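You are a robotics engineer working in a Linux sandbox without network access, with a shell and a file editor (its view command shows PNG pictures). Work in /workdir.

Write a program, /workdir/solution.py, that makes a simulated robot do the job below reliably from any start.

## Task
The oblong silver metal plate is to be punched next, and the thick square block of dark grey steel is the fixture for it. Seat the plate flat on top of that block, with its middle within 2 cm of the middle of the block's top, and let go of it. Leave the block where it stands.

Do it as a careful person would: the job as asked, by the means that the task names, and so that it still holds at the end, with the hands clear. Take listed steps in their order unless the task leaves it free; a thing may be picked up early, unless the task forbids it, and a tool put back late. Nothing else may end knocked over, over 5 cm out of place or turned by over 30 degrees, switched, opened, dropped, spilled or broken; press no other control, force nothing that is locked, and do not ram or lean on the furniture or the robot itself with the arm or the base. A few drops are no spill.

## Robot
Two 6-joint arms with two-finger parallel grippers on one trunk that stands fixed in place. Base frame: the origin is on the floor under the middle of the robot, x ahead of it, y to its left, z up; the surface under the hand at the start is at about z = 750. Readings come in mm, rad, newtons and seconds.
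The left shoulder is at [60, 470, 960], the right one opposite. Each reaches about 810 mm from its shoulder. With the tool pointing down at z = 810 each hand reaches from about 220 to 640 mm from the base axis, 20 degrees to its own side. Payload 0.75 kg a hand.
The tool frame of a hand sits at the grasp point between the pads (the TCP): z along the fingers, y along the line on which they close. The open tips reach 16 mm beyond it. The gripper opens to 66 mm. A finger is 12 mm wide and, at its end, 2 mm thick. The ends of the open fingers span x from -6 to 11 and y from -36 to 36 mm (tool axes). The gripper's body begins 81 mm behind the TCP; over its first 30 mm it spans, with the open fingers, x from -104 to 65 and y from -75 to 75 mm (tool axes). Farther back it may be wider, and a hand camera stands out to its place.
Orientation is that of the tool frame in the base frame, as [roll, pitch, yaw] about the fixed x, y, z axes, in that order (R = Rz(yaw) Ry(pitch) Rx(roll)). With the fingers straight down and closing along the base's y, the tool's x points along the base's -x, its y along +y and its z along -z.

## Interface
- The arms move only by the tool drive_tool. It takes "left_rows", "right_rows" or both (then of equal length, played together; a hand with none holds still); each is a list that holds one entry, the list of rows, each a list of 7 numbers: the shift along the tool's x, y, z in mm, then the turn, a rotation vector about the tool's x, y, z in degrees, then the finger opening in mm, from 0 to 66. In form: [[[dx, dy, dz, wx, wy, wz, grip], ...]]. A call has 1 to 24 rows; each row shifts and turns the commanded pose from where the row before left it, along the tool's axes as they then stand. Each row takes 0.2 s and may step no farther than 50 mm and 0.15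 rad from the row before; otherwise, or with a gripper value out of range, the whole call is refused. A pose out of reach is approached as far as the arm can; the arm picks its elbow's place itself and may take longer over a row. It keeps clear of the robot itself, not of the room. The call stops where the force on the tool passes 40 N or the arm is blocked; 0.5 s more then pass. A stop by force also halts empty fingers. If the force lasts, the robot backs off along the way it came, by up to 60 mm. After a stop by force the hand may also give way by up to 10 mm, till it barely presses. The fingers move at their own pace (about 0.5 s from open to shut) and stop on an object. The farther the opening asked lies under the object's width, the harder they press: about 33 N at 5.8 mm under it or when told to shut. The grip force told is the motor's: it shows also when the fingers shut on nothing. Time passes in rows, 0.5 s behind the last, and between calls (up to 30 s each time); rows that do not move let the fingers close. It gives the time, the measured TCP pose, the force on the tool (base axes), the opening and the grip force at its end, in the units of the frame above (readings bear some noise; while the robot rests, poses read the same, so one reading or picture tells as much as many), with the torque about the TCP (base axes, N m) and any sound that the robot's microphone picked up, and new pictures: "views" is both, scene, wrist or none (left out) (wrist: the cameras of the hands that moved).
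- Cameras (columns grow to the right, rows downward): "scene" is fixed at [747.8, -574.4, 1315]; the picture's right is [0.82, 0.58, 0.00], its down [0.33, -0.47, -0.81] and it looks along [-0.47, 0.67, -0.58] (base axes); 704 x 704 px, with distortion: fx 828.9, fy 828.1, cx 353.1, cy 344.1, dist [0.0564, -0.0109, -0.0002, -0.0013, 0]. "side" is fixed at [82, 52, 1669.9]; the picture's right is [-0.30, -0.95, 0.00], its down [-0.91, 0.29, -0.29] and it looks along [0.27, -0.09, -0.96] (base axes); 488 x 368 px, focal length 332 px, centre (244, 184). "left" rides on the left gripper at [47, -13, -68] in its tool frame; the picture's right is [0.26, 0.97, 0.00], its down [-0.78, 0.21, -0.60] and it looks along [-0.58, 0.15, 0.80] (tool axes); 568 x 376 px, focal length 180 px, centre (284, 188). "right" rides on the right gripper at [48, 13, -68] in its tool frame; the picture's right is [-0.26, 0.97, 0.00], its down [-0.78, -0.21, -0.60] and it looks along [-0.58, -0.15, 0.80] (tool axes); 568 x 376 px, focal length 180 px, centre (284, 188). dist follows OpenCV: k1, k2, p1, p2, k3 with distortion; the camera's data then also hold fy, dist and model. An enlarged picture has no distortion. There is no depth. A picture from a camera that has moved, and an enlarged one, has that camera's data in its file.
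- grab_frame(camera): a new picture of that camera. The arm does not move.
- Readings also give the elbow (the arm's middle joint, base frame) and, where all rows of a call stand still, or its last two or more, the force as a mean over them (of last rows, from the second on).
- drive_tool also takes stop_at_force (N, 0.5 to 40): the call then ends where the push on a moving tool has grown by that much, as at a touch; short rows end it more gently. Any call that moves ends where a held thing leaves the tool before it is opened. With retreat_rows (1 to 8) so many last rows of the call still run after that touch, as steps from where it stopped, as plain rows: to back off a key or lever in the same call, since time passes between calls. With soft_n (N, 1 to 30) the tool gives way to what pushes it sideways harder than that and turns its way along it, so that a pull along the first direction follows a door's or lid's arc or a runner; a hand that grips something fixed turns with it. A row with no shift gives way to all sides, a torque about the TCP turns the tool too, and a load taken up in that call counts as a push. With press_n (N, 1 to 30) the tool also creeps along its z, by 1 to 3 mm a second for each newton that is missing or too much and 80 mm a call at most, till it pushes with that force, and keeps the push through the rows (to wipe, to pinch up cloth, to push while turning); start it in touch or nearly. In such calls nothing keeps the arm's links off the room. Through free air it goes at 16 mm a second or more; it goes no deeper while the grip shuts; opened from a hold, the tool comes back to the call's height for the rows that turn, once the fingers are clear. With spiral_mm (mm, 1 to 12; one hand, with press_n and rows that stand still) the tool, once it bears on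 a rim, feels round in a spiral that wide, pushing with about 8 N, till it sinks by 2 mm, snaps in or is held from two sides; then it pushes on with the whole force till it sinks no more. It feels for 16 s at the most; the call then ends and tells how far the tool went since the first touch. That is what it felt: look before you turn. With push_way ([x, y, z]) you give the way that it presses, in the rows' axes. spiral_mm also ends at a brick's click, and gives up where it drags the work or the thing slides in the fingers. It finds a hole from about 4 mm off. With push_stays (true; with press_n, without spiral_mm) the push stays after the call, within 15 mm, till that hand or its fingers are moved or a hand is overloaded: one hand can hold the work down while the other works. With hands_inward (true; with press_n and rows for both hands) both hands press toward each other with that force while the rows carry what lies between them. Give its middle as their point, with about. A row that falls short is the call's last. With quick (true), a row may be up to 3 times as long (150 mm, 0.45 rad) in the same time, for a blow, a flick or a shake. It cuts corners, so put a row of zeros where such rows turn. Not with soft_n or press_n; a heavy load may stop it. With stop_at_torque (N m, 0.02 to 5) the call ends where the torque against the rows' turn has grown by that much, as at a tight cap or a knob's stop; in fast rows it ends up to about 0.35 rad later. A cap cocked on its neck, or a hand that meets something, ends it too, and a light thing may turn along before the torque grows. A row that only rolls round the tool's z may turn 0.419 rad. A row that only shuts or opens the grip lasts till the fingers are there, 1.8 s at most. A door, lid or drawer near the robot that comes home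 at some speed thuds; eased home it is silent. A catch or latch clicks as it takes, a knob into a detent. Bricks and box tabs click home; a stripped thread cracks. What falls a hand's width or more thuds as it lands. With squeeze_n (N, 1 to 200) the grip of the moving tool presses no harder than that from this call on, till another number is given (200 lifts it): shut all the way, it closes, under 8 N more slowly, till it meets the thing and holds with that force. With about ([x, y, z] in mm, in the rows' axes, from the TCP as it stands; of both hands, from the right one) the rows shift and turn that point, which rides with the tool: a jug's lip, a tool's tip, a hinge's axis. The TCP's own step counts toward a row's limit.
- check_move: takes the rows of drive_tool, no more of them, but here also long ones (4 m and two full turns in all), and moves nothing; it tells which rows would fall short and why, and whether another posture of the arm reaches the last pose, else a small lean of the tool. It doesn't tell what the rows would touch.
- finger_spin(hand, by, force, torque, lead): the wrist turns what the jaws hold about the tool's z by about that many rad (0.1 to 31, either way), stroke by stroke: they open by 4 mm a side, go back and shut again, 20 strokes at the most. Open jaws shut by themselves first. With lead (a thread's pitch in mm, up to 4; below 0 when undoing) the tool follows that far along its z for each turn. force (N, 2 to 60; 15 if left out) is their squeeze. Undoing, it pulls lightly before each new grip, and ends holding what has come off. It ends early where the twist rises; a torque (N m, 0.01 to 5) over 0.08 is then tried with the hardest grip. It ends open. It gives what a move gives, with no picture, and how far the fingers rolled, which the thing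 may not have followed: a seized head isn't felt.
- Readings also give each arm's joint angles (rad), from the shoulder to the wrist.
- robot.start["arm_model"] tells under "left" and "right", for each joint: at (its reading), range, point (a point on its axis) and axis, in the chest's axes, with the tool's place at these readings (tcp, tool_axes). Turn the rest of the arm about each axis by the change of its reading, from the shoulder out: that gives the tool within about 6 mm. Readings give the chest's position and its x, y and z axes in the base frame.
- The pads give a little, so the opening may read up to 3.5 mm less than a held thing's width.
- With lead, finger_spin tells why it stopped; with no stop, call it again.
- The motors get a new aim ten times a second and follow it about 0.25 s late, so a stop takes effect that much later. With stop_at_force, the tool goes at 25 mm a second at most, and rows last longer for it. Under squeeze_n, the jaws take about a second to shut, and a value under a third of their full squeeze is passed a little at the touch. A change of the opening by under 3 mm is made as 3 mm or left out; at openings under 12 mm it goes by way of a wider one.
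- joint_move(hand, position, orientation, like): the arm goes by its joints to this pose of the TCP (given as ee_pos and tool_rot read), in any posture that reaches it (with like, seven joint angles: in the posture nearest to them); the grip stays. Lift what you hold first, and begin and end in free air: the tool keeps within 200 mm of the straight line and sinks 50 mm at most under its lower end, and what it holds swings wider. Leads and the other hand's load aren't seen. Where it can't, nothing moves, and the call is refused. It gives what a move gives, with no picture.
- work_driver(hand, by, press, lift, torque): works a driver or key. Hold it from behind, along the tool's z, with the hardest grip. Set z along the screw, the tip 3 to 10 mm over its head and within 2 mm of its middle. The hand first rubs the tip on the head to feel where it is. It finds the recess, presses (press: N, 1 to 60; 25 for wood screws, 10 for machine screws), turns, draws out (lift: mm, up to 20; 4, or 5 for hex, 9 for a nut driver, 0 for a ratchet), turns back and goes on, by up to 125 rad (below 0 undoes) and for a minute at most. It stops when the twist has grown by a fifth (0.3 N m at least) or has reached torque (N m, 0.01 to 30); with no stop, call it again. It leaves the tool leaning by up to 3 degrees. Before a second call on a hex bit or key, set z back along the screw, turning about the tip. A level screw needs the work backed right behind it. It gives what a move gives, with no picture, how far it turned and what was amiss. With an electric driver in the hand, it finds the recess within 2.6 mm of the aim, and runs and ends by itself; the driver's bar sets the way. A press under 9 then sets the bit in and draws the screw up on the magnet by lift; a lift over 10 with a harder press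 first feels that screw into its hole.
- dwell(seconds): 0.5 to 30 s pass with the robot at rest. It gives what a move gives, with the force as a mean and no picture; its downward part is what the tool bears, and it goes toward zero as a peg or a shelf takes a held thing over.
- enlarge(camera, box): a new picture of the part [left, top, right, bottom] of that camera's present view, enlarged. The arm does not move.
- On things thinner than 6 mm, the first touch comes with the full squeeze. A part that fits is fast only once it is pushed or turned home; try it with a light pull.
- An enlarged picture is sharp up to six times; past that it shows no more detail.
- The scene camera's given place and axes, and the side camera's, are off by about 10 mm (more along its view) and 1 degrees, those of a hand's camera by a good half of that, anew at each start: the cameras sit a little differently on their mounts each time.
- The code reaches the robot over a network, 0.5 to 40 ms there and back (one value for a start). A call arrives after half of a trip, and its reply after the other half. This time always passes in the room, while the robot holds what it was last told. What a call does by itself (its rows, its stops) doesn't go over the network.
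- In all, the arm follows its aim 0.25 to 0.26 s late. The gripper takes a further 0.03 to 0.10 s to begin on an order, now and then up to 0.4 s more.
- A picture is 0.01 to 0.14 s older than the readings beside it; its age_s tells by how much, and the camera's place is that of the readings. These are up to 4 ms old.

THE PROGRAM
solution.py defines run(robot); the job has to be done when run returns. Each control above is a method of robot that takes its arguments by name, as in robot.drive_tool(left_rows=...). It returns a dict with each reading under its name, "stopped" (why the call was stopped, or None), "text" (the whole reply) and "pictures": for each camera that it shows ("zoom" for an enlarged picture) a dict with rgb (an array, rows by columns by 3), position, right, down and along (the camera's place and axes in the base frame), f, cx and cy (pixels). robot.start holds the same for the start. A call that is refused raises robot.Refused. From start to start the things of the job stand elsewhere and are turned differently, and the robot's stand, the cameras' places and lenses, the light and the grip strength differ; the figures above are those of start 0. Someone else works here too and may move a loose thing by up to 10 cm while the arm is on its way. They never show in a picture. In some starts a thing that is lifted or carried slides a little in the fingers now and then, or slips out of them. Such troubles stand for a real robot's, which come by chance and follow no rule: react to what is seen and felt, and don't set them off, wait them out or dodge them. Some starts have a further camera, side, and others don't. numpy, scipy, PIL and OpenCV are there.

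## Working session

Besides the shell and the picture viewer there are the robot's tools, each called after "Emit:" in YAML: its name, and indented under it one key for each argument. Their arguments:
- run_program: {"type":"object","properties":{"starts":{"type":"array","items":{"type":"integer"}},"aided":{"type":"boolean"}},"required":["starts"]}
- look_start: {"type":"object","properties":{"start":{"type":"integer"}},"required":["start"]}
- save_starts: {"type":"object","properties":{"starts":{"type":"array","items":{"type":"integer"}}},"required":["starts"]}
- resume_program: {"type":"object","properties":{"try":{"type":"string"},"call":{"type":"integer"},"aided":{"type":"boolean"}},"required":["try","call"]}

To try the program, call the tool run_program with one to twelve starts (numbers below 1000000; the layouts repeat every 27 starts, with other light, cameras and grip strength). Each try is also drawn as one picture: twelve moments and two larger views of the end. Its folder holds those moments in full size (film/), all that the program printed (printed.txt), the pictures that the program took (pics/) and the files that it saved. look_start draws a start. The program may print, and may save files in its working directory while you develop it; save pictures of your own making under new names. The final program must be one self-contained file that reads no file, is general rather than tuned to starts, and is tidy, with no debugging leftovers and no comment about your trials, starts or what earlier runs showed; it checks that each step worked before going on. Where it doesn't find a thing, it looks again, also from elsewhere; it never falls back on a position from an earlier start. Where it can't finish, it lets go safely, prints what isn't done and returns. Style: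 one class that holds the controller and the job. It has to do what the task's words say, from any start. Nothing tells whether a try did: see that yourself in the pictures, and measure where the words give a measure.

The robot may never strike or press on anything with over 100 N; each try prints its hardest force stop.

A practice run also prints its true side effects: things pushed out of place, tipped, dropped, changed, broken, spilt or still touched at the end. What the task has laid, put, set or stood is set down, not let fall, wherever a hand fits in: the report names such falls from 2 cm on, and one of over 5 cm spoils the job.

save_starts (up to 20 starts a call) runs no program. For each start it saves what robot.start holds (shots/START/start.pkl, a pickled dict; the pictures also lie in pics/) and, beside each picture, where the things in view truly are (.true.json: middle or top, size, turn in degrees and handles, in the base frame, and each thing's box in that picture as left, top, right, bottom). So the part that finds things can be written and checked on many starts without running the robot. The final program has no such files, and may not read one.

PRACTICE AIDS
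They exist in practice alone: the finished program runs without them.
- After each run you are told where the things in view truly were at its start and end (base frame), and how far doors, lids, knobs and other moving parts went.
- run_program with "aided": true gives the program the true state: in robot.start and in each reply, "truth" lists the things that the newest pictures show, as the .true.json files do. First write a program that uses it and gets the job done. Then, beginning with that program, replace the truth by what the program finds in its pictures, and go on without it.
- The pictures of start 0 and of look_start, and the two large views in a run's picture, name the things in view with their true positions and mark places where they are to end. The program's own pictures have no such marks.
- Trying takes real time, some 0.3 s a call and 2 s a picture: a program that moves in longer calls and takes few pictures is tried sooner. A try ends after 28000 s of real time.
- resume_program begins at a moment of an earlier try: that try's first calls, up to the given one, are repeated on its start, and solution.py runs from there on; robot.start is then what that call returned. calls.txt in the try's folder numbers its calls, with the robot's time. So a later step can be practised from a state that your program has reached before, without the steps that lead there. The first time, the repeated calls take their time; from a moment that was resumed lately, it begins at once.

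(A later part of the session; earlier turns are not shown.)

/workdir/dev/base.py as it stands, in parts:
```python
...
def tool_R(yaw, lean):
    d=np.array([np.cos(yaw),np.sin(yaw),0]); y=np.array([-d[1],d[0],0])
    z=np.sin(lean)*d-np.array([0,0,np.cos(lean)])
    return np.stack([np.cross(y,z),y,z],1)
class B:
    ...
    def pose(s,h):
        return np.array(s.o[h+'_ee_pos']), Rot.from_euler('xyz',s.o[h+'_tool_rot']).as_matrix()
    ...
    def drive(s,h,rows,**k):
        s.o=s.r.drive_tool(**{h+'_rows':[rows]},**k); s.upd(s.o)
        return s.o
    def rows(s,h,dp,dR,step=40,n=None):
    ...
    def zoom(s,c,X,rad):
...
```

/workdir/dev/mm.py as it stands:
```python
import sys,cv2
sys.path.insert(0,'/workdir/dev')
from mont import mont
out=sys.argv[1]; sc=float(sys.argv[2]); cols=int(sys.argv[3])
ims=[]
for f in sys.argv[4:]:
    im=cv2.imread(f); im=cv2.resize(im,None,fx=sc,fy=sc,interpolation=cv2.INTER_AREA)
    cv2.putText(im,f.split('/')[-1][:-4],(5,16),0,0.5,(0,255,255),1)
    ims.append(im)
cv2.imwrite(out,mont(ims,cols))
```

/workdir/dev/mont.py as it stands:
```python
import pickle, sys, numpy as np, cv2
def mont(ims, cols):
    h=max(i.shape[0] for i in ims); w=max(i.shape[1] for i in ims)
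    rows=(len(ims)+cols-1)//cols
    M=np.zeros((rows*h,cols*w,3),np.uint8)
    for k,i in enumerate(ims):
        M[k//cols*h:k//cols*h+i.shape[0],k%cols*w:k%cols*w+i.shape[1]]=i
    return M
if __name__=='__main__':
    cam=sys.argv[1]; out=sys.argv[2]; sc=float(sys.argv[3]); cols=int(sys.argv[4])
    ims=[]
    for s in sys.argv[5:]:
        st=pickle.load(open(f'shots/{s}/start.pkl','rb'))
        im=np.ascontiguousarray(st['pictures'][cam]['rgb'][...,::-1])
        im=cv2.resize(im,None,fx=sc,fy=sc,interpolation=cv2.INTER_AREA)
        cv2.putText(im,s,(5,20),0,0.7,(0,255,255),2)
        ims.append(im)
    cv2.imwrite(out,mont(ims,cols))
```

Emit:
run_program:
  starts: [0]
  aided: true

```text
start 0: the program ran to its end; ended at 52 s after 76 calls; force stops 0; side effects: plate blank is still touched; picture: runs/004_start0/film.png
truly, at the start (base frame, mm): oblong blank backup plate middle [583.0, -148.0, 753.0], turned 143.0 degrees; punching block seat top [259.0, 98.0, 767.0], turned -58.0 degrees; steel punching block middle [259.0, 98.0, 760.0], turned -148.0 degrees; laminated guide board middle [507.0, 230.0, 752.0], turned 180.0 degrees; touchscreen wallet side button middle [481.0, -207.0, 757.0], slid to -0.0 (shut 0.0, open 0.0); red display wedge middle [444.0, -85.0, 759.0], turned -180.0 degrees; black touchscreen wallet middle [516.0, -237.0, 756.0], turned -169.0 degrees; orange opening pick middle [527.0, -204.0, 751.0], turned 176.0 degrees; clear usb dongle middle [558.0, -177.0, 755.0], turned 69.0 degrees; round power plug middle [510.0, -335.0, 755.0], turned 90.0 degrees; grey node computer middle [637.0, 243.0, 772.0], turned 178.0 degrees; cased miner middle [640.0, -12.0, 772.0], turned -165.0 degrees; cased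 miner fan middle [661.0, -5.0, 784.0], turned to 0.0 degrees (shut 0.0, open 360.0); handwritten note card middle [595.0, -229.0, 751.0], turned -176.0 degrees; black computer lid middle [717.0, 131.0, 774.0], turned -180.0 degrees; signer select button middle [659.0, -138.0, 769.0], slid to -0.0 (shut 0.0, open 0.0)
truly, at the end (base frame, mm): oblong blank backup plate middle [579.0, -158.0, 762.0], turned 143.0 degrees; punching block seat top [259.0, 98.0, 767.0], turned -58.0 degrees; clear usb dongle middle [557.0, -178.0, 755.0], turned 53.0 degrees; orange opening pick middle [527.0, -204.0, 751.0], turned 176.0 degrees; handwritten note card middle [595.0, -229.0, 751.0], turned -176.0 degrees; signer select button middle [659.0, -138.0, 769.0], slid to -0.0 (shut 0.0, open 0.0); black touchscreen wallet middle [515.0, -238.0, 756.0], turned -169.0 degrees; blue signer board middle [682.0, -139.0, 759.0], turned 179.0 degrees; plain washer middle [678.0, -187.0, 752.0], turned 180.0 degrees; touchscreen wallet side button middle [480.0, -208.0, 757.0], slid to -0.0 (shut 0.0, open 0.0); cased miner reset button middle [606.0, -50.0, 778.0], slid to -0.0 (shut 0.0, open 1.0); wallet on key middle [669.0, -228.0, 766.0], slid to -0.0 (shut 0.0, open 1.0); wallet ok key middle [670.0, -239.0, 766.0], slid to -0.0 (shut 0.0, open 1.0); wallet f key middle [680.0, -228.0, 766.0], slid to -0.0 (shut 0.0, open 1.0); wallet down key middle [670.0, -249.0, 766.0], slid to -0.0 (shut 0.0, open 1.0); wallet delete key middle [680.0, -239.0, 766.0], slid to -0.0 (shut 0.0, open 1.0)
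truly, parts that move: touchscreen wallet side button slides from 0 (shut) to 0 (open) mm: -0 at the start, -0 to -0 on the way, -0 at the end; cased miner fan turns from 0 (shut) to 360 (open) degrees: 0 at the start, 0 to 0 on the way, 0 at the end; signer select button slides from 0 (shut) to 0 (open) mm: -0 at the start, -0 to -0 on the way, -0 at the end; wallet on key slides from 0 (shut) to 1 (open) mm: -0 at the start, -0 to -0 on the way, -0 at the end; wallet ok key slides from 0 (shut) to 1 (open) mm: -0 at the start, -0 to -0 on the way, -0 at the end; wallet f key slides from 0 (shut) to 1 (open) mm: -0 at the start, -0 to -0 on the way, -0 at the end; wallet down key slides from 0 (shut) to 1 (open) mm: -0 at the start, -0 to -0 on the way, -0 at the end; wallet delete key slides from 0 (shut) to 1 (open) mm: -0 at the start, -0 to -0 on the way, -0 at the end
2.3, -0.9] None open 65.9
shift [ 0  0 -1] got [1.2 0.3 0.4] rot [ 0.05 -0.31 -0.07] at [ 573.  -156.4  789. ] F [4.1, 3.4, -0.9] None open 65.9
shift [ 0  0 -1] got [ 0.1 -0.1  0.1] rot [0. 0. 0.] at [ 573.1 -156.5  789.1] F [3.1, 2.4, -2.0] None open 65.9
shift [ 0  0 -1] got [0.7 0.5 0.1] rot [ 0.2  -0.22  0.04] at [ 573.8 -156.   789.2] F [11.1, 6.6, 0.2] None open 65.9
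goto [ 579.71 -152.37  788.04] err [-1.81 -1.03  3.06] [-0.05 -0.07  0.29] F [-11.9, -6.4, 1.4] None [0.503, 0.892, 0.0, 1.105, 0.19, 0.836, -0.536]
goto [ 579.71 -152.37  788.04] err [1.19 0.97 6.56] [ 0.39 -0.53  0.13] F [-20.1, -11.0, 5.0] None [0.503, 0.892, 0.0, 1.093, 0.192, 0.836, -0.532]
shift [ 0  0 -3] got [ 0.4  0.1 -3.2] rot [-0.    0.   -0.11] at [ 581.3 -151.3  791.4] F [-20.9, -10.9, 5.0] None open 65.9
shift [ 0  0 -3] got [ 0.7  0.2 -2.9] rot [ 0.09 -0.07  0.  ] at [ 582.  -151.1  788.5] F [-17.3, -8.9, 4.8] None open 65.9
shift [ 0  0 -3] got [ 0.5  0.2 -1.9] rot [-0.02 -0.12 -0.16] at [ 582.5 -150.9  786.6] F [-14.4, -7.7, 5.5] None open 65.9
shift [ 0  0 -3] got [ 0.8  0.5 -1. ] rot [ 0.2  -0.22  0.09] at [ 583.3 -150.4  785.6] F [-6.3, -1.8, 5.5] None open 65.9
shift [ 0  0 -3] got [ 0.  -0.1 -2.9] rot [-0.08 -0.01 -0.02] at [ 583.3 -150.5  782.7] F [-5.9, -3.2, 5.6] None open 65.9
shift [ 0  0 -3] got [ 0.3  0.  -3. ] rot [0.08 0.01 0.08] at [ 583.6 -150.5  779.7] F [-6.9, -2.9, 5.1] None open 65.9
shift [ 0  0 -3] got [-0.1  0.  -3.1] rot [-0.05  0.03 -0.06] at [ 583.5 -150.5  776.6] F [-6.7, -3.7, 5.7] None open 65.9
shift [ 0  0 -3] got [ 0.1  0.1 -3.2] rot [ 0.05 -0.03  0.  ] at [ 583.6 -150.4  773.4] F [-6.7, -3.5, 6.8] None open 65.9
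shift [ 0  0 -3] got [-0.1 -0.1 -3. ] rot [-0.08 -0.01 -0.02] at [ 583.5 -150.5  770.4] F [-6.9, -2.9, 5.8] None open 65.9
shift [ 0  0 -3] got [ 0.6 -0.1 -1.3] rot [ 0.14 -0.1  -0.  ] at [ 584.1 -150.6  769.1] F [-7.6, -4.4, 7.4] None open 65.9
shift [ 0  0 -3] got [ 0.3  0.1 -0.1] rot [-0.03 -0.04 -0.14] at [ 584.4 -150.5  769. ] F [-15.2, -8.1, 11.2] None open 65.8
shift [ 0  0 -3] got [1.1 0.4 0.2] rot [ 0.26 -0.33 -0.04] at [ 585.5 -150.1  769.2] F [-9.3, -4.0, 12.2] None open 65.7
grip 0 39.3 32.6 [ 588.9 -152.8  769. ]
TRUE plate [591.0, -154.0, 753.0] 144.0 0 [751.0, 755.0] block [259.0, 98.0, 760.0] -148.0
shift [ 0  0 50] got [-11.3  -3.6   8.3] rot [-1.86  3.43  0.03] at [ 577.6 -156.4  777.3] F [0.7, -0.2, -10.3] None open 39.5
TRUE plate [579.0, -158.0, 762.0] 143.0 2 [759.0, 766.0] block [259.0, 98.0, 760.0] -148.0
```

```bash
cd /workdir; cut -c1-170 runs/004_start0/printed.txt | head -52; ls runs/004_start0/pics/*.png | xargs -n1 basename | tr '\n' ' '
```

```text
goto [ 579.71 -152.37  868.04] err [-3.01 -0.33  3.46] [-0.21  0.4   0.04] F [-20.7, -11.0, 0.5] None [0.504, 0.78, 0.0, 1.03, 0.162, 1.025, -0.483]
goto [ 579.71 -152.37  868.04] err [1.79 1.17 2.16] [ 0.36 -0.38  0.17] F [-14.0, -5.8, 3.1] None [0.503, 0.792, 0.0, 1.018, 0.169, 1.011, -0.492]
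goto [ 579.71 -152.37  868.04] err [2.19 1.07 1.96] [ 0.38 -0.53 -0.15] F [-4.3, -1.4, 3.0] None [0.503, 0.792, 0.0, 1.018, 0.168, 1.007, -0.487]
goto [ 579.71 -152.37  808.04] err [ 0.79 -0.63  1.56] [-0.11  0.05 -0.21] F [4.0, 2.3, 5.6] None [0.501, 0.871, 0.0, 1.079, 0.182, 0.881, -0.515]
goto [ 579.71 -152.37  808.04] err [ 0.19 -0.83 -1.24] [-0.13  0.21 -0.17] F [4.9, 2.4, 5.1] None [0.501, 0.874, 0.0, 1.079, 0.182, 0.88, -0.515]
shift [1 0 0] got [-0.5 -0.3 -2.6] rot [-0.07  0.19 -0.08] at [ 579.4 -153.5  804.2] F [-8.8, -4.6, 4.6] None open 65.9
shift [1 0 0] got [ 0.1  0.  -0.1] rot [0. 0. 0.] at [ 579.5 -153.5  804.1] F [-15.6, -8.0, 3.9] None open 65.9
shift [1 0 0] got [-0.2 -0.2 -1.6] rot [-0.09  0.07  0.  ] at [ 579.3 -153.7  802.5] F [-23.5, -12.2, 2.4] None open 65.9
shift [1 0 0] got [ 1.1  1.1 -0.4] rot [0.   0.   0.11] at [ 580.4 -152.6  802.1] F [-22.2, -11.8, 1.8] None open 65.9
shift [1 0 0] got [1.2 0.5 0.3] rot [0.07 0.09 0.04] at [ 581.6 -152.1  802.4] F [-24.1, -12.1, 2.3] None open 65.9
shift [1 0 0] got [ 1.  -0.4  0.8] rot [0. 0. 0.] at [ 582.6 -152.5  803.2] F [-24.0, -12.3, 2.4] None open 65.9
shift [-1  0  0] got [ 0.3  0.1 -0.5] rot [0. 0. 0.] at [ 582.9 -152.4  802.7] F [-8.9, -5.3, 3.1] None open 65.9
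shift [-1  0  0] got [ 0.  -0.2 -0.1] rot [0. 0. 0.] at [ 582.9 -152.6  802.6] F [4.9, 3.0, 3.1] None open 65.9
shift [-1  0  0] got [-1.3 -0.7 -2.6] rot [-0.1   0.15 -0.1 ] at [ 581.6 -153.3  800. ] F [9.8, 4.8, 2.6] None open 65.9
shift [-1  0  0] got [-1.  -0.6 -1.8] rot [-0.18  0.14 -0.  ] at [ 580.6 -153.9  798.2] F [10.7, 6.3, 2.1] None open 65.9
shift [-1  0  0] got [-1.6 -0.9 -2.9] rot [-0.16  0.26 -0.08] at [ 579.  -154.8  795.3] F [13.8, 6.5, 0.0] None open 65.9
shift [-1  0  0] got [-1.7 -1.  -2.7] rot [-0.07  0.19 -0.02] at [ 577.3 -155.8  792.6] F [16.1, 8.1, -1.7] None open 65.9
shift [-1  0  0] got [-0.5  0.3 -0.2] rot [0.03 0.04 0.02] at [ 576.8 -155.5  792.4] F [16.4, 8.5, -0.5] None open 65.9
shift [-1  0  0] got [-1.9 -0.6 -2.9] rot [-0.24  0.25  0.02] at [ 574.9 -156.1  789.5] F [18.7, 9.5, -2.9] None open 65.9
shift [0 1 0] got [-0.5  0.4  0.1] rot [0.03 0.04 0.08] at [ 574.4 -155.7  789.6] F [3.7, 1.6, -1.8] None open 65.9
shift [0 1 0] got [-0.4  0.6  0.3] rot [-0.03 -0.04 -0.02] at [ 574.  -155.1  789.9] F [4.7, 1.8, -0.7] None open 65.9
shift [0 1 0] got [-0.4  1.1  0. ] rot [0.08 0.01 0.02] at [ 573.6 -154.   789.9] F [-8.6, -5.9, -2.0] None open 65.9
shift [0 1 0] got [-0.1  0.5  0.2] rot [ 0.05 -0.03 -0.  ] at [ 573.5 -153.5  790.1] F [-8.4, -6.2, -1.7] None open 65.9
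shift [0 1 0] got [0.8 1.9 2.7] rot [ 0.08 -0.27  0.  ] at [ 574.3 -151.6  792.8] F [-15.4, -9.1, -1.0] None open 65.9
shift [0 1 0] got [-0.2  0.9 -0.3] rot [ 0.   -0.    0.11] at [ 574.1 -150.7  792.5] F [-13.1, -7.6, 0.0] None open 65.9
shift [ 0 -1  0] got [0.4 0.3 0.5] rot [ 0.05 -0.03 -0.  ] at [ 574.5 -150.4  793. ] F [-15.4, -10.3, -0.5] None open 65.9
shift [ 0 -1  0] got [0.1 0.2 0.5] rot [0. 0. 0.] at [ 574.6 -150.2  793.5] F [-6.6, -3.5, -0.9] None open 65.9
shift [ 0 -1  0] got [0.  0.  0.1] rot [0. 0. 0.] at [ 574.6 -150.2  793.6] F [4.7, 3.0, -0.8] None open 65.9
shift [ 0 -1  0] got [-0.4 -0.3 -0.5] rot [-0.05  0.03  0.06] at [ 574.2 -150.5  793.1] F [14.0, 9.0, -0.9] None open 65.9
shift [ 0 -1  0] got [-0.4 -1.1 -1.3] rot [-0.09  0.07  0.06] at [ 573.8 -151.6  791.8] F [15.7, 9.0, -0.8] None open 65.9
shift [ 0 -1  0] got [-0.7 -1.7 -1.8] rot [-0.12  0.23 -0.02] at [ 573.1 -153.3  790. ] F [16.2, 10.0, -1.6] None open 65.9
shift [ 0 -1  0] got [-0.3 -1.1 -1. ] rot [-0.08 -0.01 -0.02] at [ 572.8 -154.4  789. ] F [16.7, 10.0, -0.7] None open 65.9
shift [ 0 -1  0] got [-0.9 -1.5 -1.9] rot [-0.03  0.16 -0.08] at [ 571.9 -155.9  787.1] F [19.1, 10.7, -3.4] None open 65.9
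shift [0 0 1] got [ 0.  -0.1  0. ] rot [0. 0. 0.] at [ 571.9 -156.   787.1] F [11.2, 6.1, -4.3] None open 65.9
shift [0 0 1] got [0.  0.  0.1] rot [0. 0. 0.] at [ 571.9 -156.   787.2] F [11.0, 6.9, -4.8] None open 65.9
shift [0 0 1] got [ 0.  -0.1  0.1] rot [0. 0. 0.] at [ 571.9 -156.1  787.3] F [10.1, 6.3, -6.2] None open 65.9
shift [0 0 1] got [-0.3 -0.2  0.1] rot [-0.03  0.16  0.04] at [ 571.6 -156.3  787.4] F [9.2, 5.6, -6.0] None open 65.9
shift [0 0 1] got [-0.1 -0.1  0.1] rot [0. 0. 0.] at [ 571.5 -156.4  787.5] F [13.9, 8.1, -6.8] None open 65.9
shift [0 0 1] got [-0.2 -0.1  0.3] rot [-0.09  0.07 -0.  ] at [ 571.3 -156.5  787.8] F [14.7, 9.3, -6.1] None open 65.9
shift [ 0  0 -1] got [-0.1 -0.1  0.1] rot [0.07 0.09 0.04] at [ 571.2 -156.6  787.9] F [20.1, 11.7, -6.2] None open 65.9
shift [ 0  0 -1] got [ 0.  -0.1  0.1] rot [0. 0. 0.] at [ 571.2 -156.7  788. ] F [7.8, 4.9, -5.7] None open 65.9
shift [ 0  0 -1] got [0.1 0.  0.2] rot [-0.07 -0.09 -0.04] at [ 571.3 -156.7  788.2] F [8.4, 4.8, -3.9] None open 65.9
shift [ 0  0 -1] got [0.  0.  0.1] rot [0. 0. 0.] at [ 571.3 -156.7  788.3] F [7.3, 5.0, -2.2] None open 65.9
shift [ 0  0 -1] got [0.1 0.  0. ] rot [0. 0. 0.] at [ 571.4 -156.7  788.3] F [8.9, 5.6, -3.1] None open 65.9
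shift [ 0  0 -1] got [0.3 0.  0.2] rot [ 0.09 -0.07  0.  ] at [ 571.7 -156.7  788.5] F [5.9, 4.5, -2.6] None open 65.9
shift [ 0  0 -1] got [0.1 0.  0.1] rot [ 0.09 -0.07 -0.  ] at [ 571.8 -156.7  788.6] F [1.4, 2.3, -0.9] None open 65.9
shift [ 0  0 -1] got [1.2 0.3 0.4] rot [ 0.05 -0.31 -0.07] at [ 573.  -156.4  789. ] F [4.1, 3.4, -0.9] None open 65.9
shift [ 0  0 -1] got [ 0.1 -0.1  0.1] rot [0. 0. 0.] at [ 573.1 -156.5  789.1] F [3.1, 2.4, -2.0] None open 65.9
shift [ 0  0 -1] got [0.7 0.5 0.1] rot [ 0.2  -0.22  0.04] at [ 573.8 -156.   789.2] F [11.1, 6.6, 0.2] None open 65.9
goto [ 579.71 -152.37  788.04] err [-1.81 -1.03  3.06] [-0.05 -0.07  0.29] F [-11.9, -6.4, 1.4] None [0.503, 0.892, 0.0, 1.105, 0.19, 0.836, -0.536]
goto [ 579.71 -152.37  788.04] err [1.19 0.97 6.56] [ 0.39 -0.53  0.13] F [-20.1, -11.0, 5.0] None [0.503, 0.892, 0.0, 1.093, 0.192, 0.836, -0.532]
shift [ 0  0 -3] got [ 0.4  0.1 -3.2] rot [-0.    0.   -0.11] at [ 581.3 -151.3  791.4] F [-20.9, -10.9, 5.0] None open 65.9
000_left.png 000_right.png 000_scene.png 000_side.png 001_right.png 001_scene.png 002_right.png 002_scene.png 003_right.png 003_scene.png 004_zoom.png 005_right.png 005_scene.png 006_right.png 006_scene.png 007_zoom.png 008_zoom.png 059_right.png 059_scene.png 060_right.png 060_scene.png 061_zoom.png 062_zoom.png 076_zoom.png 077_zoom.png 078_right.png 078_scene.png 079_zoom.png 080_zoom.png 081_right.png 081_scene.png 082_zoom.png 083_zoom.png 
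```

```bash
cd /workdir; P=runs/004_start0/pics; python3 dev/mm.py dev/m1.png 0.85 3 $P/003_right.png $P/004_zoom.png $P/006_right.png $P/007_zoom.png $P/061_zoom.png $P/076_zoom.png $P/078_right.png $P/079_zoom.png $P/082_zoom.png;  python3 dev/mm.py dev/m2.png 0.7 3 $P/006_scene.png $P/008_zoom.png $P/062_zoom.png $P/077_zoom.png $P/080_zoom.png $P/083_zoom.png
```

```text
(no output)
```

View /workdir/dev/m1.png

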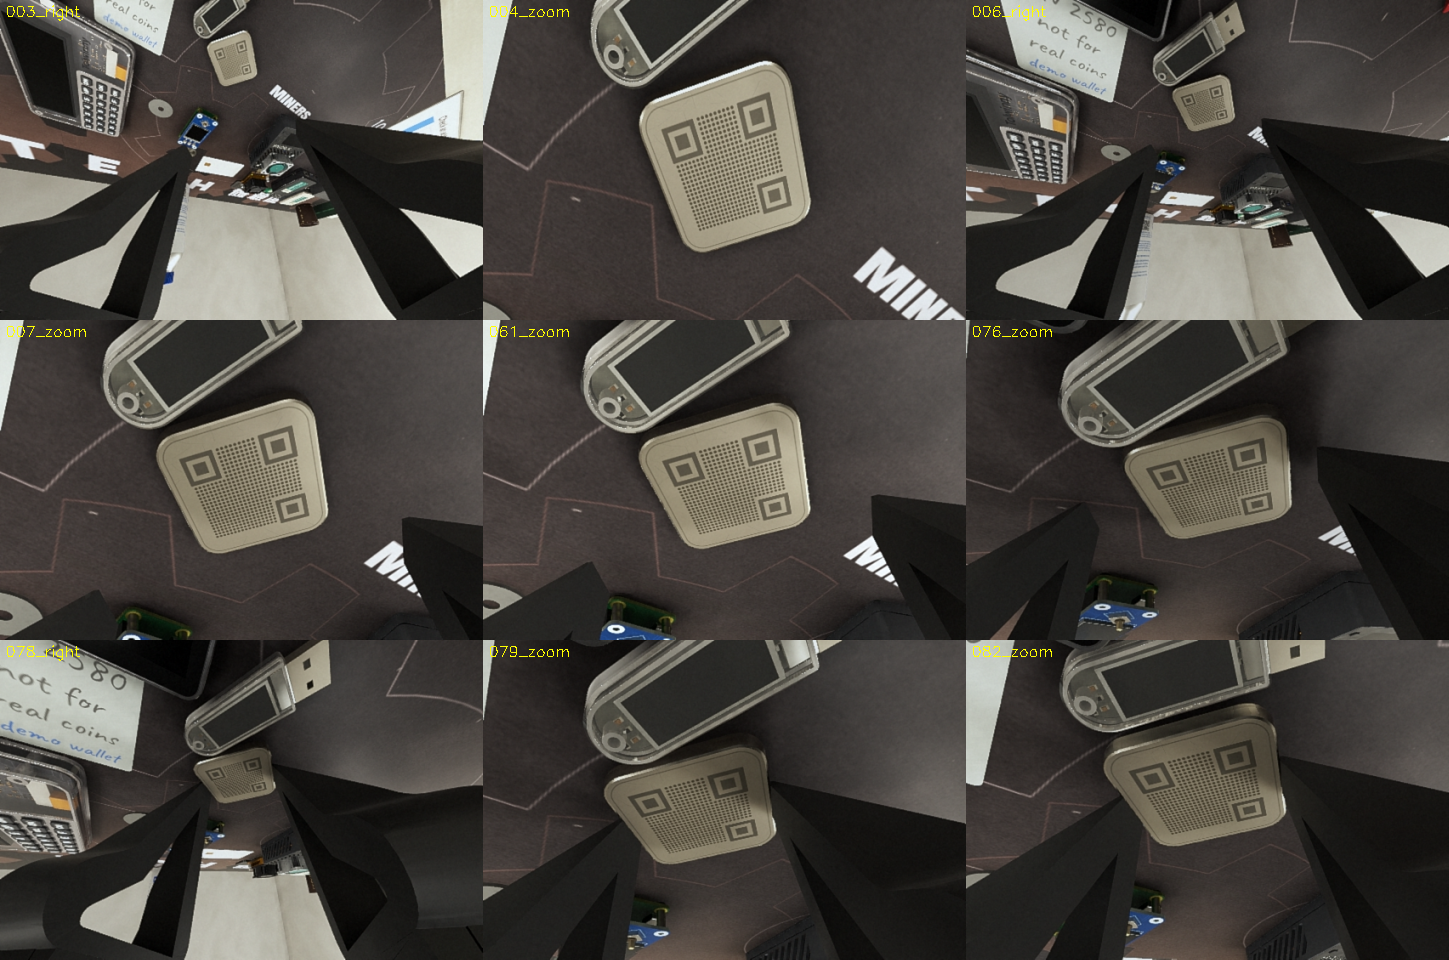

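View /workdir/dev/m2.png

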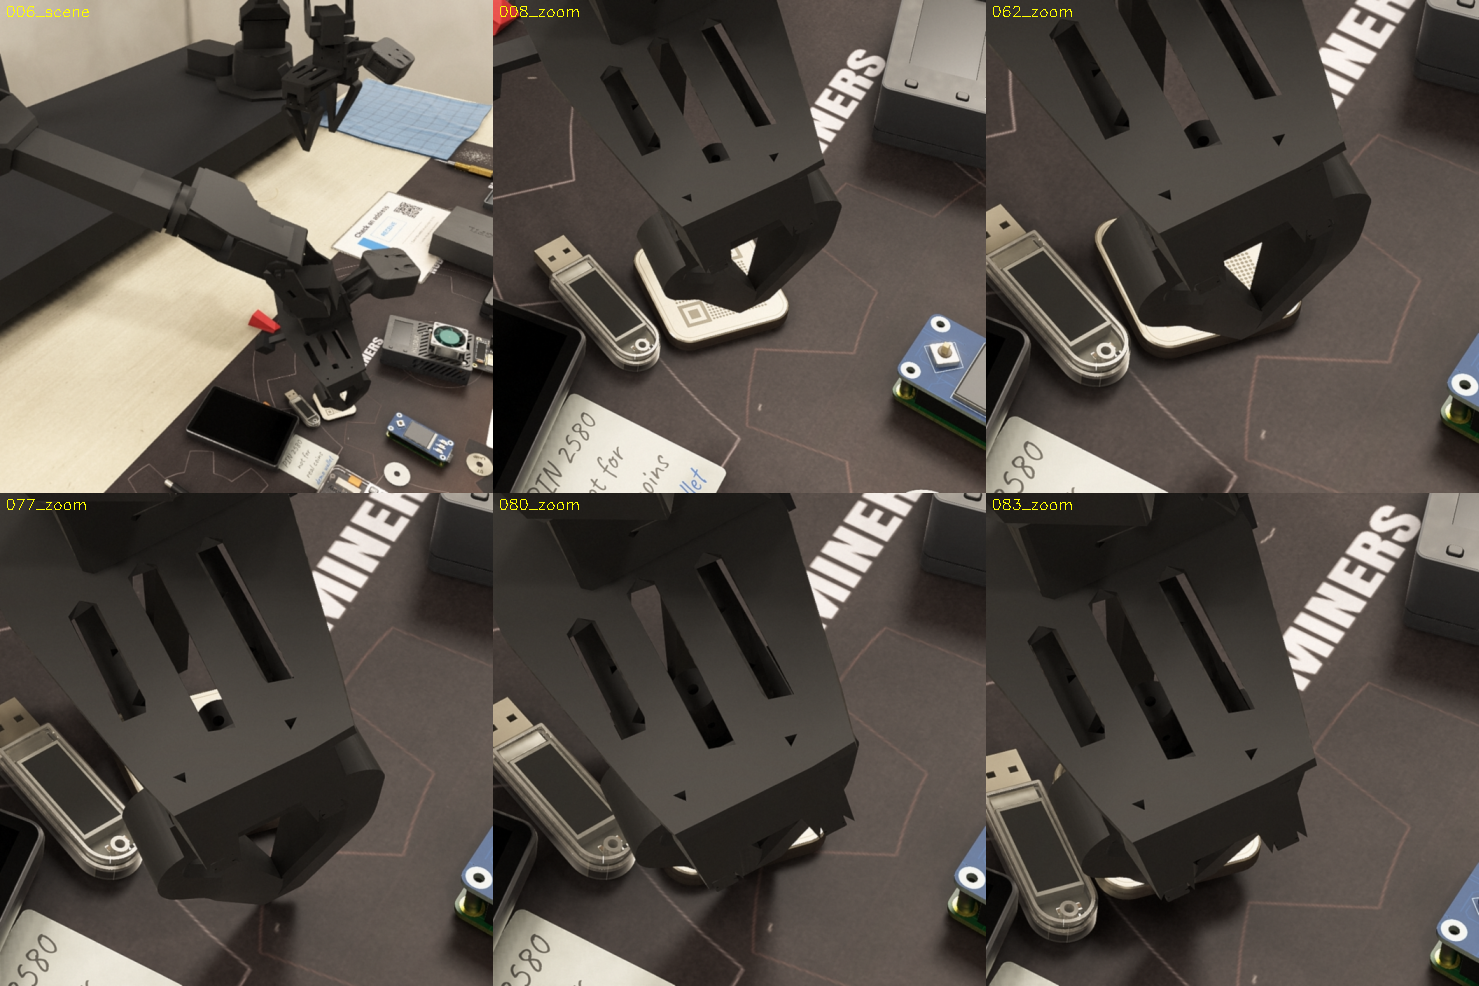

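```bash
cd /workdir; cat > dev/meas2.py <<'E'
import cv2, json, numpy as np
from scipy.ndimage import map_coordinates
im=cv2.imread('runs/003_start0/pics/001_zoom.png'); g=im.mean(2).astype(np.float32)
# blob centres of dots
d=cv2.GaussianBlur(g,(0,0),1.2)-cv2.GaussianBlur(g,(0,0),3)
mn=cv2.erode(d,np.ones((5,5)))
ys,xs=np.nonzero((d==mn)&(d<-5))
pts=[]
for x,y in zip(xs,ys):
    if not(2<x<700 and 2<y<700): continue
    dx=(d[y,x-1]-d[y,x+1])/(2*(d[y,x-1]-2*d[y,x]+d[y,x+1])); dy=(d[y-1,x]-d[y+1,x])/(2*(d[y-1,x]-2*d[y,x]+d[y+1,x]))
    pts.append((x+dx,y+dy))
pts=np.array(pts)
# finder centres (module 9 off centre) and the far corner dot
H=cv2.getPerspectiveTransform(np.float32([[-9,9],[9,9],[9,-9],[-12,-12]]),np.float32([[190,249],[257,374],[339,211],[439,350]])[[1,0,2,3]])
for it in range(4):
    q=cv2.perspectiveTransform(pts[None],np.linalg.inv(H))[0]; r=np.round(q)
    ok=(np.abs(q-r).max(1)<0.3)&(np.abs(r).max(1)<=11)&~((np.abs(r).min(1)>=3)&~((r[:,0]<0)&(r[:,1]<0)))
    H,_=cv2.findHomography(r[ok],pts[ok],0); print(ok.sum(),np.abs(q-r)[ok].mean())
s=20;N=900
t=(np.arange(N)-N//2)/s
X,Y=np.meshgrid(t,-t)
uv=cv2.perspectiveTransform(np.stack([X,Y],-1),H).astype(np.float32)
o=cv2.remap(im,uv[...,0],uv[...,1],cv2.INTER_CUBIC); cv2.imwrite('dev/m1.png',o)
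G=o.mean(2)
def edges(pr,tt):
    dd=np.gradient(pr); a=np.abs(dd); out=[]
    for i in range(1,len(a)-1):
        if a[i]>3 and a[i]>=a[i-1] and a[i]>a[i+1]:
            out.append((round(tt[i]+(tt[1]-tt[0])*(a[i-1]-a[i+1])/(2*(a[i-1]-2*a[i]+a[i+1])),2),int(dd[i])))
    return [(float(a),b) for a,b in out]
print('row y=9',edges(G[450-190:450-170].mean(0),t))
print('col x=9',edges(G[:,450+170:450+190].mean(1),-t))
E
python3 dev/meas2.py
```

```text
94 0.21954097027345193
286 0.007782230011425394
286 0.005495130808319309
286 0.005495130808319309
row y=9 [(-20.25, 3), (-17.88, 23), (-17.6, -3), (-17.3, 25), (-16.36, -9), (-16.1, 9), (-12.79, -17), (-11.68, 16), (-10.51, -16), (-7.5, 17), (-6.29, -17), (-5.18, 17), (-4.3, -10), (-3.69, 11), (-3.3, -11), (-2.7, 10), (-2.29, -11), (-1.7, 10), (-1.31, -10), (-0.68, 11), (-0.3, -11), (0.31, 10), (0.71, -12), (1.3, 10), (1.7, -10), (2.33, 9), (2.7, -11), (3.29, 11), (3.72, -11), (4.28, 10), (5.21, -16), (6.33, 16), (7.5, -17), (10.5, 16), (11.71, -17), (12.82, 18), (16.13, -9), (16.4, 10), (17.0, 3), (17.29, -36), (17.57, 5)]
col x=9 [(18.12, 24), (17.88, -3), (17.6, 20), (16.66, -11), (16.42, 10), (12.43, -19), (11.31, 19), (10.17, -18), (7.18, 18), (5.97, -18), (4.86, 19), (4.3, -10), (3.7, 11), (3.3, -11), (2.7, 10), (2.31, -12), (1.7, 11), (1.31, -11), (0.7, 10), (0.29, -11), (-0.3, 10), (-0.69, -10), (-1.31, 11), (-1.7, -10), (-2.31, 11), (-2.69, -11), (-3.32, 11), (-3.69, -11), (-4.31, 11), (-5.54, -19), (-6.66, 18), (-7.84, -17), (-10.84, 16), (-12.01, -16), (-13.13, 17), (-17.11, -9), (-17.36, 9), (-18.24, -17), (-18.6, -26), (-18.85, 3)]
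```

View /workdir/dev/m1.png

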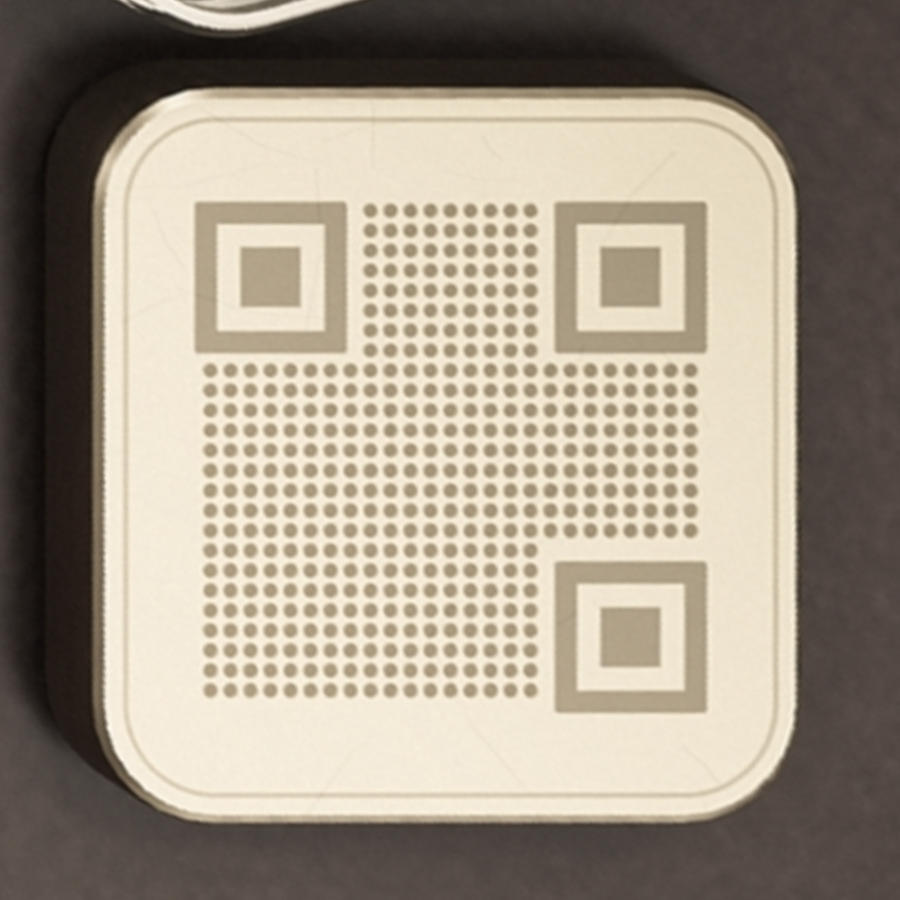

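```bash
cd /workdir; cat > dev/kin.py <<'E'
J6=[0,1,3,4,5,6]
def hom(R,p):
    T=np.eye(4); T[:3,:3]=R; T[:3,3]=p; return T
class Arm:
    def __init__(s,start,h):
        m=start['arm_model'][h]; s.h=h
        s.q0=np.array(m['at'])[J6]; s.lim=np.array(m['range'])[J6]
        s.pt=np.array(m['point'])[J6]+start['chest position']; s.ax=np.array(m['axis'])[J6]; s.ax/=np.linalg.norm(s.ax,axis=1)[:,None]
        s.T0=hom(Rot.from_matrix(np.array(m['tool_axes']).T).as_matrix(),np.array(m['tcp'])+start['chest position'])
    def fk(s,q,jac=False):
        T=np.eye(4); A=[];Pp=[]
        Rs=Rot.from_rotvec(s.ax*(q-s.q0)[:,None]).as_matrix()
        for a,p,R in zip(s.ax,s.pt,Rs):
            A.append(T[:3,:3]@a); Pp.append(T[:3,:3]@p+T[:3,3])
            T=T@hom(R,p-R@p)
        T=T@s.T0
        if jac:
            A=np.array(A); return T,np.vstack([np.cross(A,T[:3,3]-np.array(Pp)).T,A.T])
        return T
    def ik(s,T,q):
        q=np.array(q,float)
        for i in range(60):
            F,J=s.fk(q,True)
            e=np.r_[T[:3,3]-F[:3,3],Rot.from_matrix(T[:3,:3]@F[:3,:3].T).as_rotvec()]
            if np.abs(e[:3]).max()<1e-3 and np.abs(e[3:]).max()<1e-5: return q
            d=np.linalg.solve(J,e); q+=d*min(1,0.3/np.abs(d).max())
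        return None
class C(B):
    def __init__(s,robot):
        super().__init__(robot)
        s.arm={h:Arm(robot.start,h) for h in('left','right')}
        s.qc={h:s.arm[h].q0.copy() for h in s.arm}
        s.log=[]
    def q(s,h):
        p,R=s.pose(h); return s.arm[h].ik(hom(R,p),np.array(s.o[h+'_joint angles'])[J6])
    def send(s,h,qs,tag='',**k):
        a=s.arm[h]; rows=[]; T=a.fk(s.qc[h])
        for q in qs:
            T2=a.fk(q); D=np.linalg.inv(T)@T2; T=T2
            rows.append([*map(float,D[:3,3]),*map(float,np.degrees(Rot.from_matrix(D[:3,:3]).as_rotvec())),float(s.grip[h])])
        s.drive(h,rows,**k); s.qc[h]=np.array(qs[-1])
        q=s.q(h); T,J=a.fk(q,True)
        tau=J.T@np.r_[np.array(s.o[h+'_ft_force'])/1000,s.o[h+'_ft_torque']]
        s.log.append(dict(tag=tag,h=h,qc=s.qc[h].copy(),q=q,tau=tau,o={k:v for k,v in s.o.items() if k not in('pictures','text','truth')}))
        print(tag,'e',(s.qc[h]-q)*1000,'q',q*1000,'tau',tau,s.o['stopped'])
    def jmove(s,h,qt,tag='',**k):
        a=s.arm[h]; q0=s.qc[h]
        for n in range(1,25):
            qs=[q0+(qt-q0)*i/n for i in range(n+1)]; Ts=[a.fk(q) for q in qs]
            if all(np.linalg.norm(A[:3,3]-B_[:3,3])<45 and Rot.from_matrix(A[:3,:3].T@B_[:3,:3]).magnitude()<0.14 for A,B_ in zip(Ts,Ts[1:])): break
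        s.send(h,qs[1:],tag,**k)
    def pmove(s,h,p,R,tag='',**k):
        q=s.arm[h].ik(hom(R,p),s.qc[h]); s.jmove(h,q,tag,**k)
    def note(s,pic,name):
        s.log.append(dict(tag=name,pic=pic,truth=dict(s.truth)))
E
cat > dev/e2.py <<'E'
def run(robot):
    s=C(robot); h='right'
    P=np.array(s.truth['oblong blank backup plate']['centre'])
    Bk=np.array(s.truth['steel punching block']['centre'])
    s.zoom('side',[740,40,765],110)
    s.zoom('side',[640,440,765],130)
    R=tool_R(np.radians(53),np.radians(25))
    tip=lambda X,R: np.array(X)-R@[0,0,16]
    s.pmove(h,tip(P+[0,0,120],R),R,'go')
    s.note(s.zoom(h,P,45),'hi')
    s.pmove(h,tip(P+[0,0,60],R),R,'go')
    s.note(s.zoom(h,P,45),'mid')
    for i in range(3): s.send(h,[s.qc[h]],'wait')
    for j in range(6):
        st=[6,5,5,15,8,15][j]/1000
        for k,d in enumerate([1]*4+[-1]*8+[1]*4):
            q=s.qc[h].copy(); q[j]+=d*st
            s.send(h,[q],f'j{j}{"+" if d>0 else "-"}')
            if k in(3,11):
                s.send(h,[q]*5,f'j{j}w')
                s.note(s.zoom(h,P,45),f'j{j}k{k}')
    R=tool_R(np.radians(32),np.radians(25))
    s.pmove(h,tip([450,0,900],R),R,'go')
    s.pmove(h,tip(Bk+[0,0,130],R),R,'go',views='both')
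    s.note(s.zoom(h,Bk,70),'bhi')
    s.pmove(h,tip(Bk+[0,0,60],R),R,'go',views='both')
    s.note(s.zoom(h,Bk,70),'bmid')
    s.pmove(h,tip(Bk+[0,0,30],R),R,'go',views='both')
    s.note(s.zoom(h,Bk,70),'blo')
    s.pmove(h,tip(Bk+[0,0,130],R),R,'go')
    pickle.dump(s.log,open('log.pkl','wb'))
E
cat dev/base.py dev/kin.py dev/e2.py > solution.py
```

```text
(no output)
```

Emit:
run_program:
  starts: [0]
  aided: true

```text
start 0: the program crashed; ended at 100 s after 132 calls; force stops 1, the hardest at 40 N; side effects: none; picture: runs/005_start0/film.png
truly, at the start (base frame, mm): oblong blank backup plate middle [583.0, -148.0, 753.0], turned 143.0 degrees; punching block seat top [259.0, 98.0, 767.0], turned -58.0 degrees; steel punching block middle [259.0, 98.0, 760.0], turned -148.0 degrees; laminated guide board middle [507.0, 230.0, 752.0], turned 180.0 degrees; touchscreen wallet side button middle [481.0, -207.0, 757.0], slid to -0.0 (shut 0.0, open 0.0); red display wedge middle [444.0, -85.0, 759.0], turned -180.0 degrees; black touchscreen wallet middle [516.0, -237.0, 756.0], turned -169.0 degrees; orange opening pick middle [527.0, -204.0, 751.0], turned 176.0 degrees; clear usb dongle middle [558.0, -177.0, 755.0], turned 69.0 degrees; round power plug middle [510.0, -335.0, 755.0], turned 90.0 degrees; grey node computer middle [637.0, 243.0, 772.0], turned 178.0 degrees; cased miner middle [640.0, -12.0, 772.0], turned -165.0 degrees; cased miner fan middle [661.0, -5.0, 784.0], turned to 0.0 degrees (shut 0.0, open 360.0); handwritten note card middle [595.0, -229.0, 751.0], turned -176.0 degrees; black computer lid middle [717.0, 131.0, 774.0], turned -180.0 degrees; signer select button middle [659.0, -138.0, 769.0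], slid to -0.0 (shut 0.0, open 0.0)
truly, at the end (base frame, mm): oblong blank backup plate middle [583.0, -148.0, 753.0], turned 143.0 degrees; punching block seat top [259.0, 98.0, 767.0], turned -58.0 degrees; red display wedge middle [444.0, -85.0, 759.0], turned -180.0 degrees; touchscreen wallet side button middle [481.0, -207.0, 757.0], slid to -0.0 (shut 0.0, open 0.0); steel punching block middle [259.0, 98.0, 760.0], turned -148.0 degrees; cased miner middle [640.0, -12.0, 772.0], turned -165.0 degrees; clear usb dongle middle [558.0, -177.0, 755.0], turned 69.0 degrees; laminated guide board middle [507.0, 230.0, 752.0], turned 180.0 degrees; cased miner fan middle [661.0, -5.0, 784.0], turned to 0.0 degrees (shut 0.0, open 360.0); orange opening pick middle [527.0, -204.0, 751.0], turned 176.0 degrees; black touchscreen wallet middle [516.0, -237.0, 756.0], turned -169.0 degrees; signer select button middle [659.0, -138.0, 769.0], slid to -0.0 (shut 0.0, open 0.0); handwritten note card middle [595.0, -229.0, 751.0], turned -176.0 degrees; blue signer board middle [682.0, -139.0, 759.0], turned 179.0 degrees; grey node computer middle [637.0, 243.0, 772.0], turned 178.0 degrees; plain washer middle [678.0, -187.0, 752.0], turned 180.0 degrees
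truly, parts that move: touchscreen wallet side button slides from 0 (shut) to 0 (open) mm: -0 at the start, -0 to -0 on the way, -0 at the end; cased miner fan turns from 0 (shut) to 360 (open) degrees: 0 at the start, 0 to 0 on the way, 0 at the end; signer select button slides from 0 (shut) to 0 (open) mm: -0 at the start, -0 to -0 on the way, -0 at the end; cased miner reset button slides from 0 (shut) to 1 (open) mm: -0 at the start, -0 to -0 on the way, -0 at the end; cased miner page button slides from 0 (shut) to 1 (open) mm: -0 at the start, -0 to -0 on the way, -0 at the end; wallet on key slides from 0 (shut) to 1 (open) mm: -0 at the start, -0 to -0 on the way, -0 at the end; wallet f key slides from 0 (shut) to 1 (open) mm: -0 at the start, -0 to -0 on the way, -0 at the end
0.01   9.08  -1.12 -10.76  -2.26] q [ 488.75  801.89 1180.15  257.72  788.64 -597.82] tau [ 0.19  0.58  0.93 -0.1   0.68 -0.02] None
j5- e [  1.06 -10.34   8.5   -2.32  -5.47  -4.75] q [ 488.1   802.22 1180.72  258.93  783.35 -610.33] tau [-0.45 -1.81 -3.81  0.23 -2.06  0.04] None
j5- e [ 0.69 -9.38  6.4   0.97 -6.08 -6.73] q [ 488.46  801.25 1182.82  255.63  783.96 -623.35] tau [ 0.13  1.43  3.51 -0.31  1.95 -0.03] None
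j5- e [  0.42 -10.65   9.54   0.79  -6.57  -3.09] q [ 488.73  802.52 1179.69  255.82  784.45 -641.99] tau [-0.46 -0.99 -1.82 -0.03 -0.92 -0.03] None
j5w e [  0.5  -10.31   8.53   0.57  -5.94  -2.75] q [ 488.65  802.19 1180.69  256.03  783.81 -642.33] tau [-0.18 -1.52 -1.75  0.03 -0.71 -0.04] None
j5+ e [  0.25 -10.01   7.62   2.02  -4.76   2.01] q [ 488.9   801.88 1181.6   254.58  782.64 -632.09] tau [-0.29 -0.24  0.25 -0.04  0.21  0.01] None
j5+ e [  0.72 -10.51   8.45  -4.6   -6.28   7.51] q [ 488.43  802.38 1180.77  261.2   784.16 -622.59] tau [ 0.31  0.98  1.76 -0.21  0.77 -0.07] None
j5+ e [  1.2  -10.6    8.59  -2.68  -6.7    6.13] q [ 487.95  802.48 1180.64  259.29  784.58 -606.21] tau [ 0.47 -0.05 -0.19  0.2  -0.05  0.02] None
j5+ e [  0.48 -10.77   9.58  -0.79  -7.88   4.43] q [ 488.68  802.64 1179.65  257.39  785.76 -589.51] tau [ 0.01  0.07  0.14 -0.16 -0.   -0.1 ] None
go e [  5.49 -36.07  -2.32   2.09  -1.29   6.53] q [ 927.14  700.53 1122.87 -191.94  957.64  445.05] tau [-0.78  4.73  3.16  0.14  0.63  0.04] None
go e [359.37   7.85 -44.13 -42.39  44.97 186.47] q [ 981.28  701.01 1118.68 -304.3  1020.75  719.09] tau [-0.03  0.56  0.9   0.05  0.75 -0.02] stopped in row 5 (right hand): the force on the tool passed its limit at 40 N (the readings are from after the stop) (hand on the other arm); the commanded pose is now the measured one
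Traceback (most recent call last):
  File "solution.py", line 145, in run
    s.note(s.zoom(h,Bk,70),'bhi')
           ~~~~~~^^^^^^^^^
  File "solution.py", line 62, in zoom
    o=s.r.enlarge(camera=c,box=box); s.upd(o); return o['pictures']['zoom']
Refused: -1036 is not a number from 0 to 376
```

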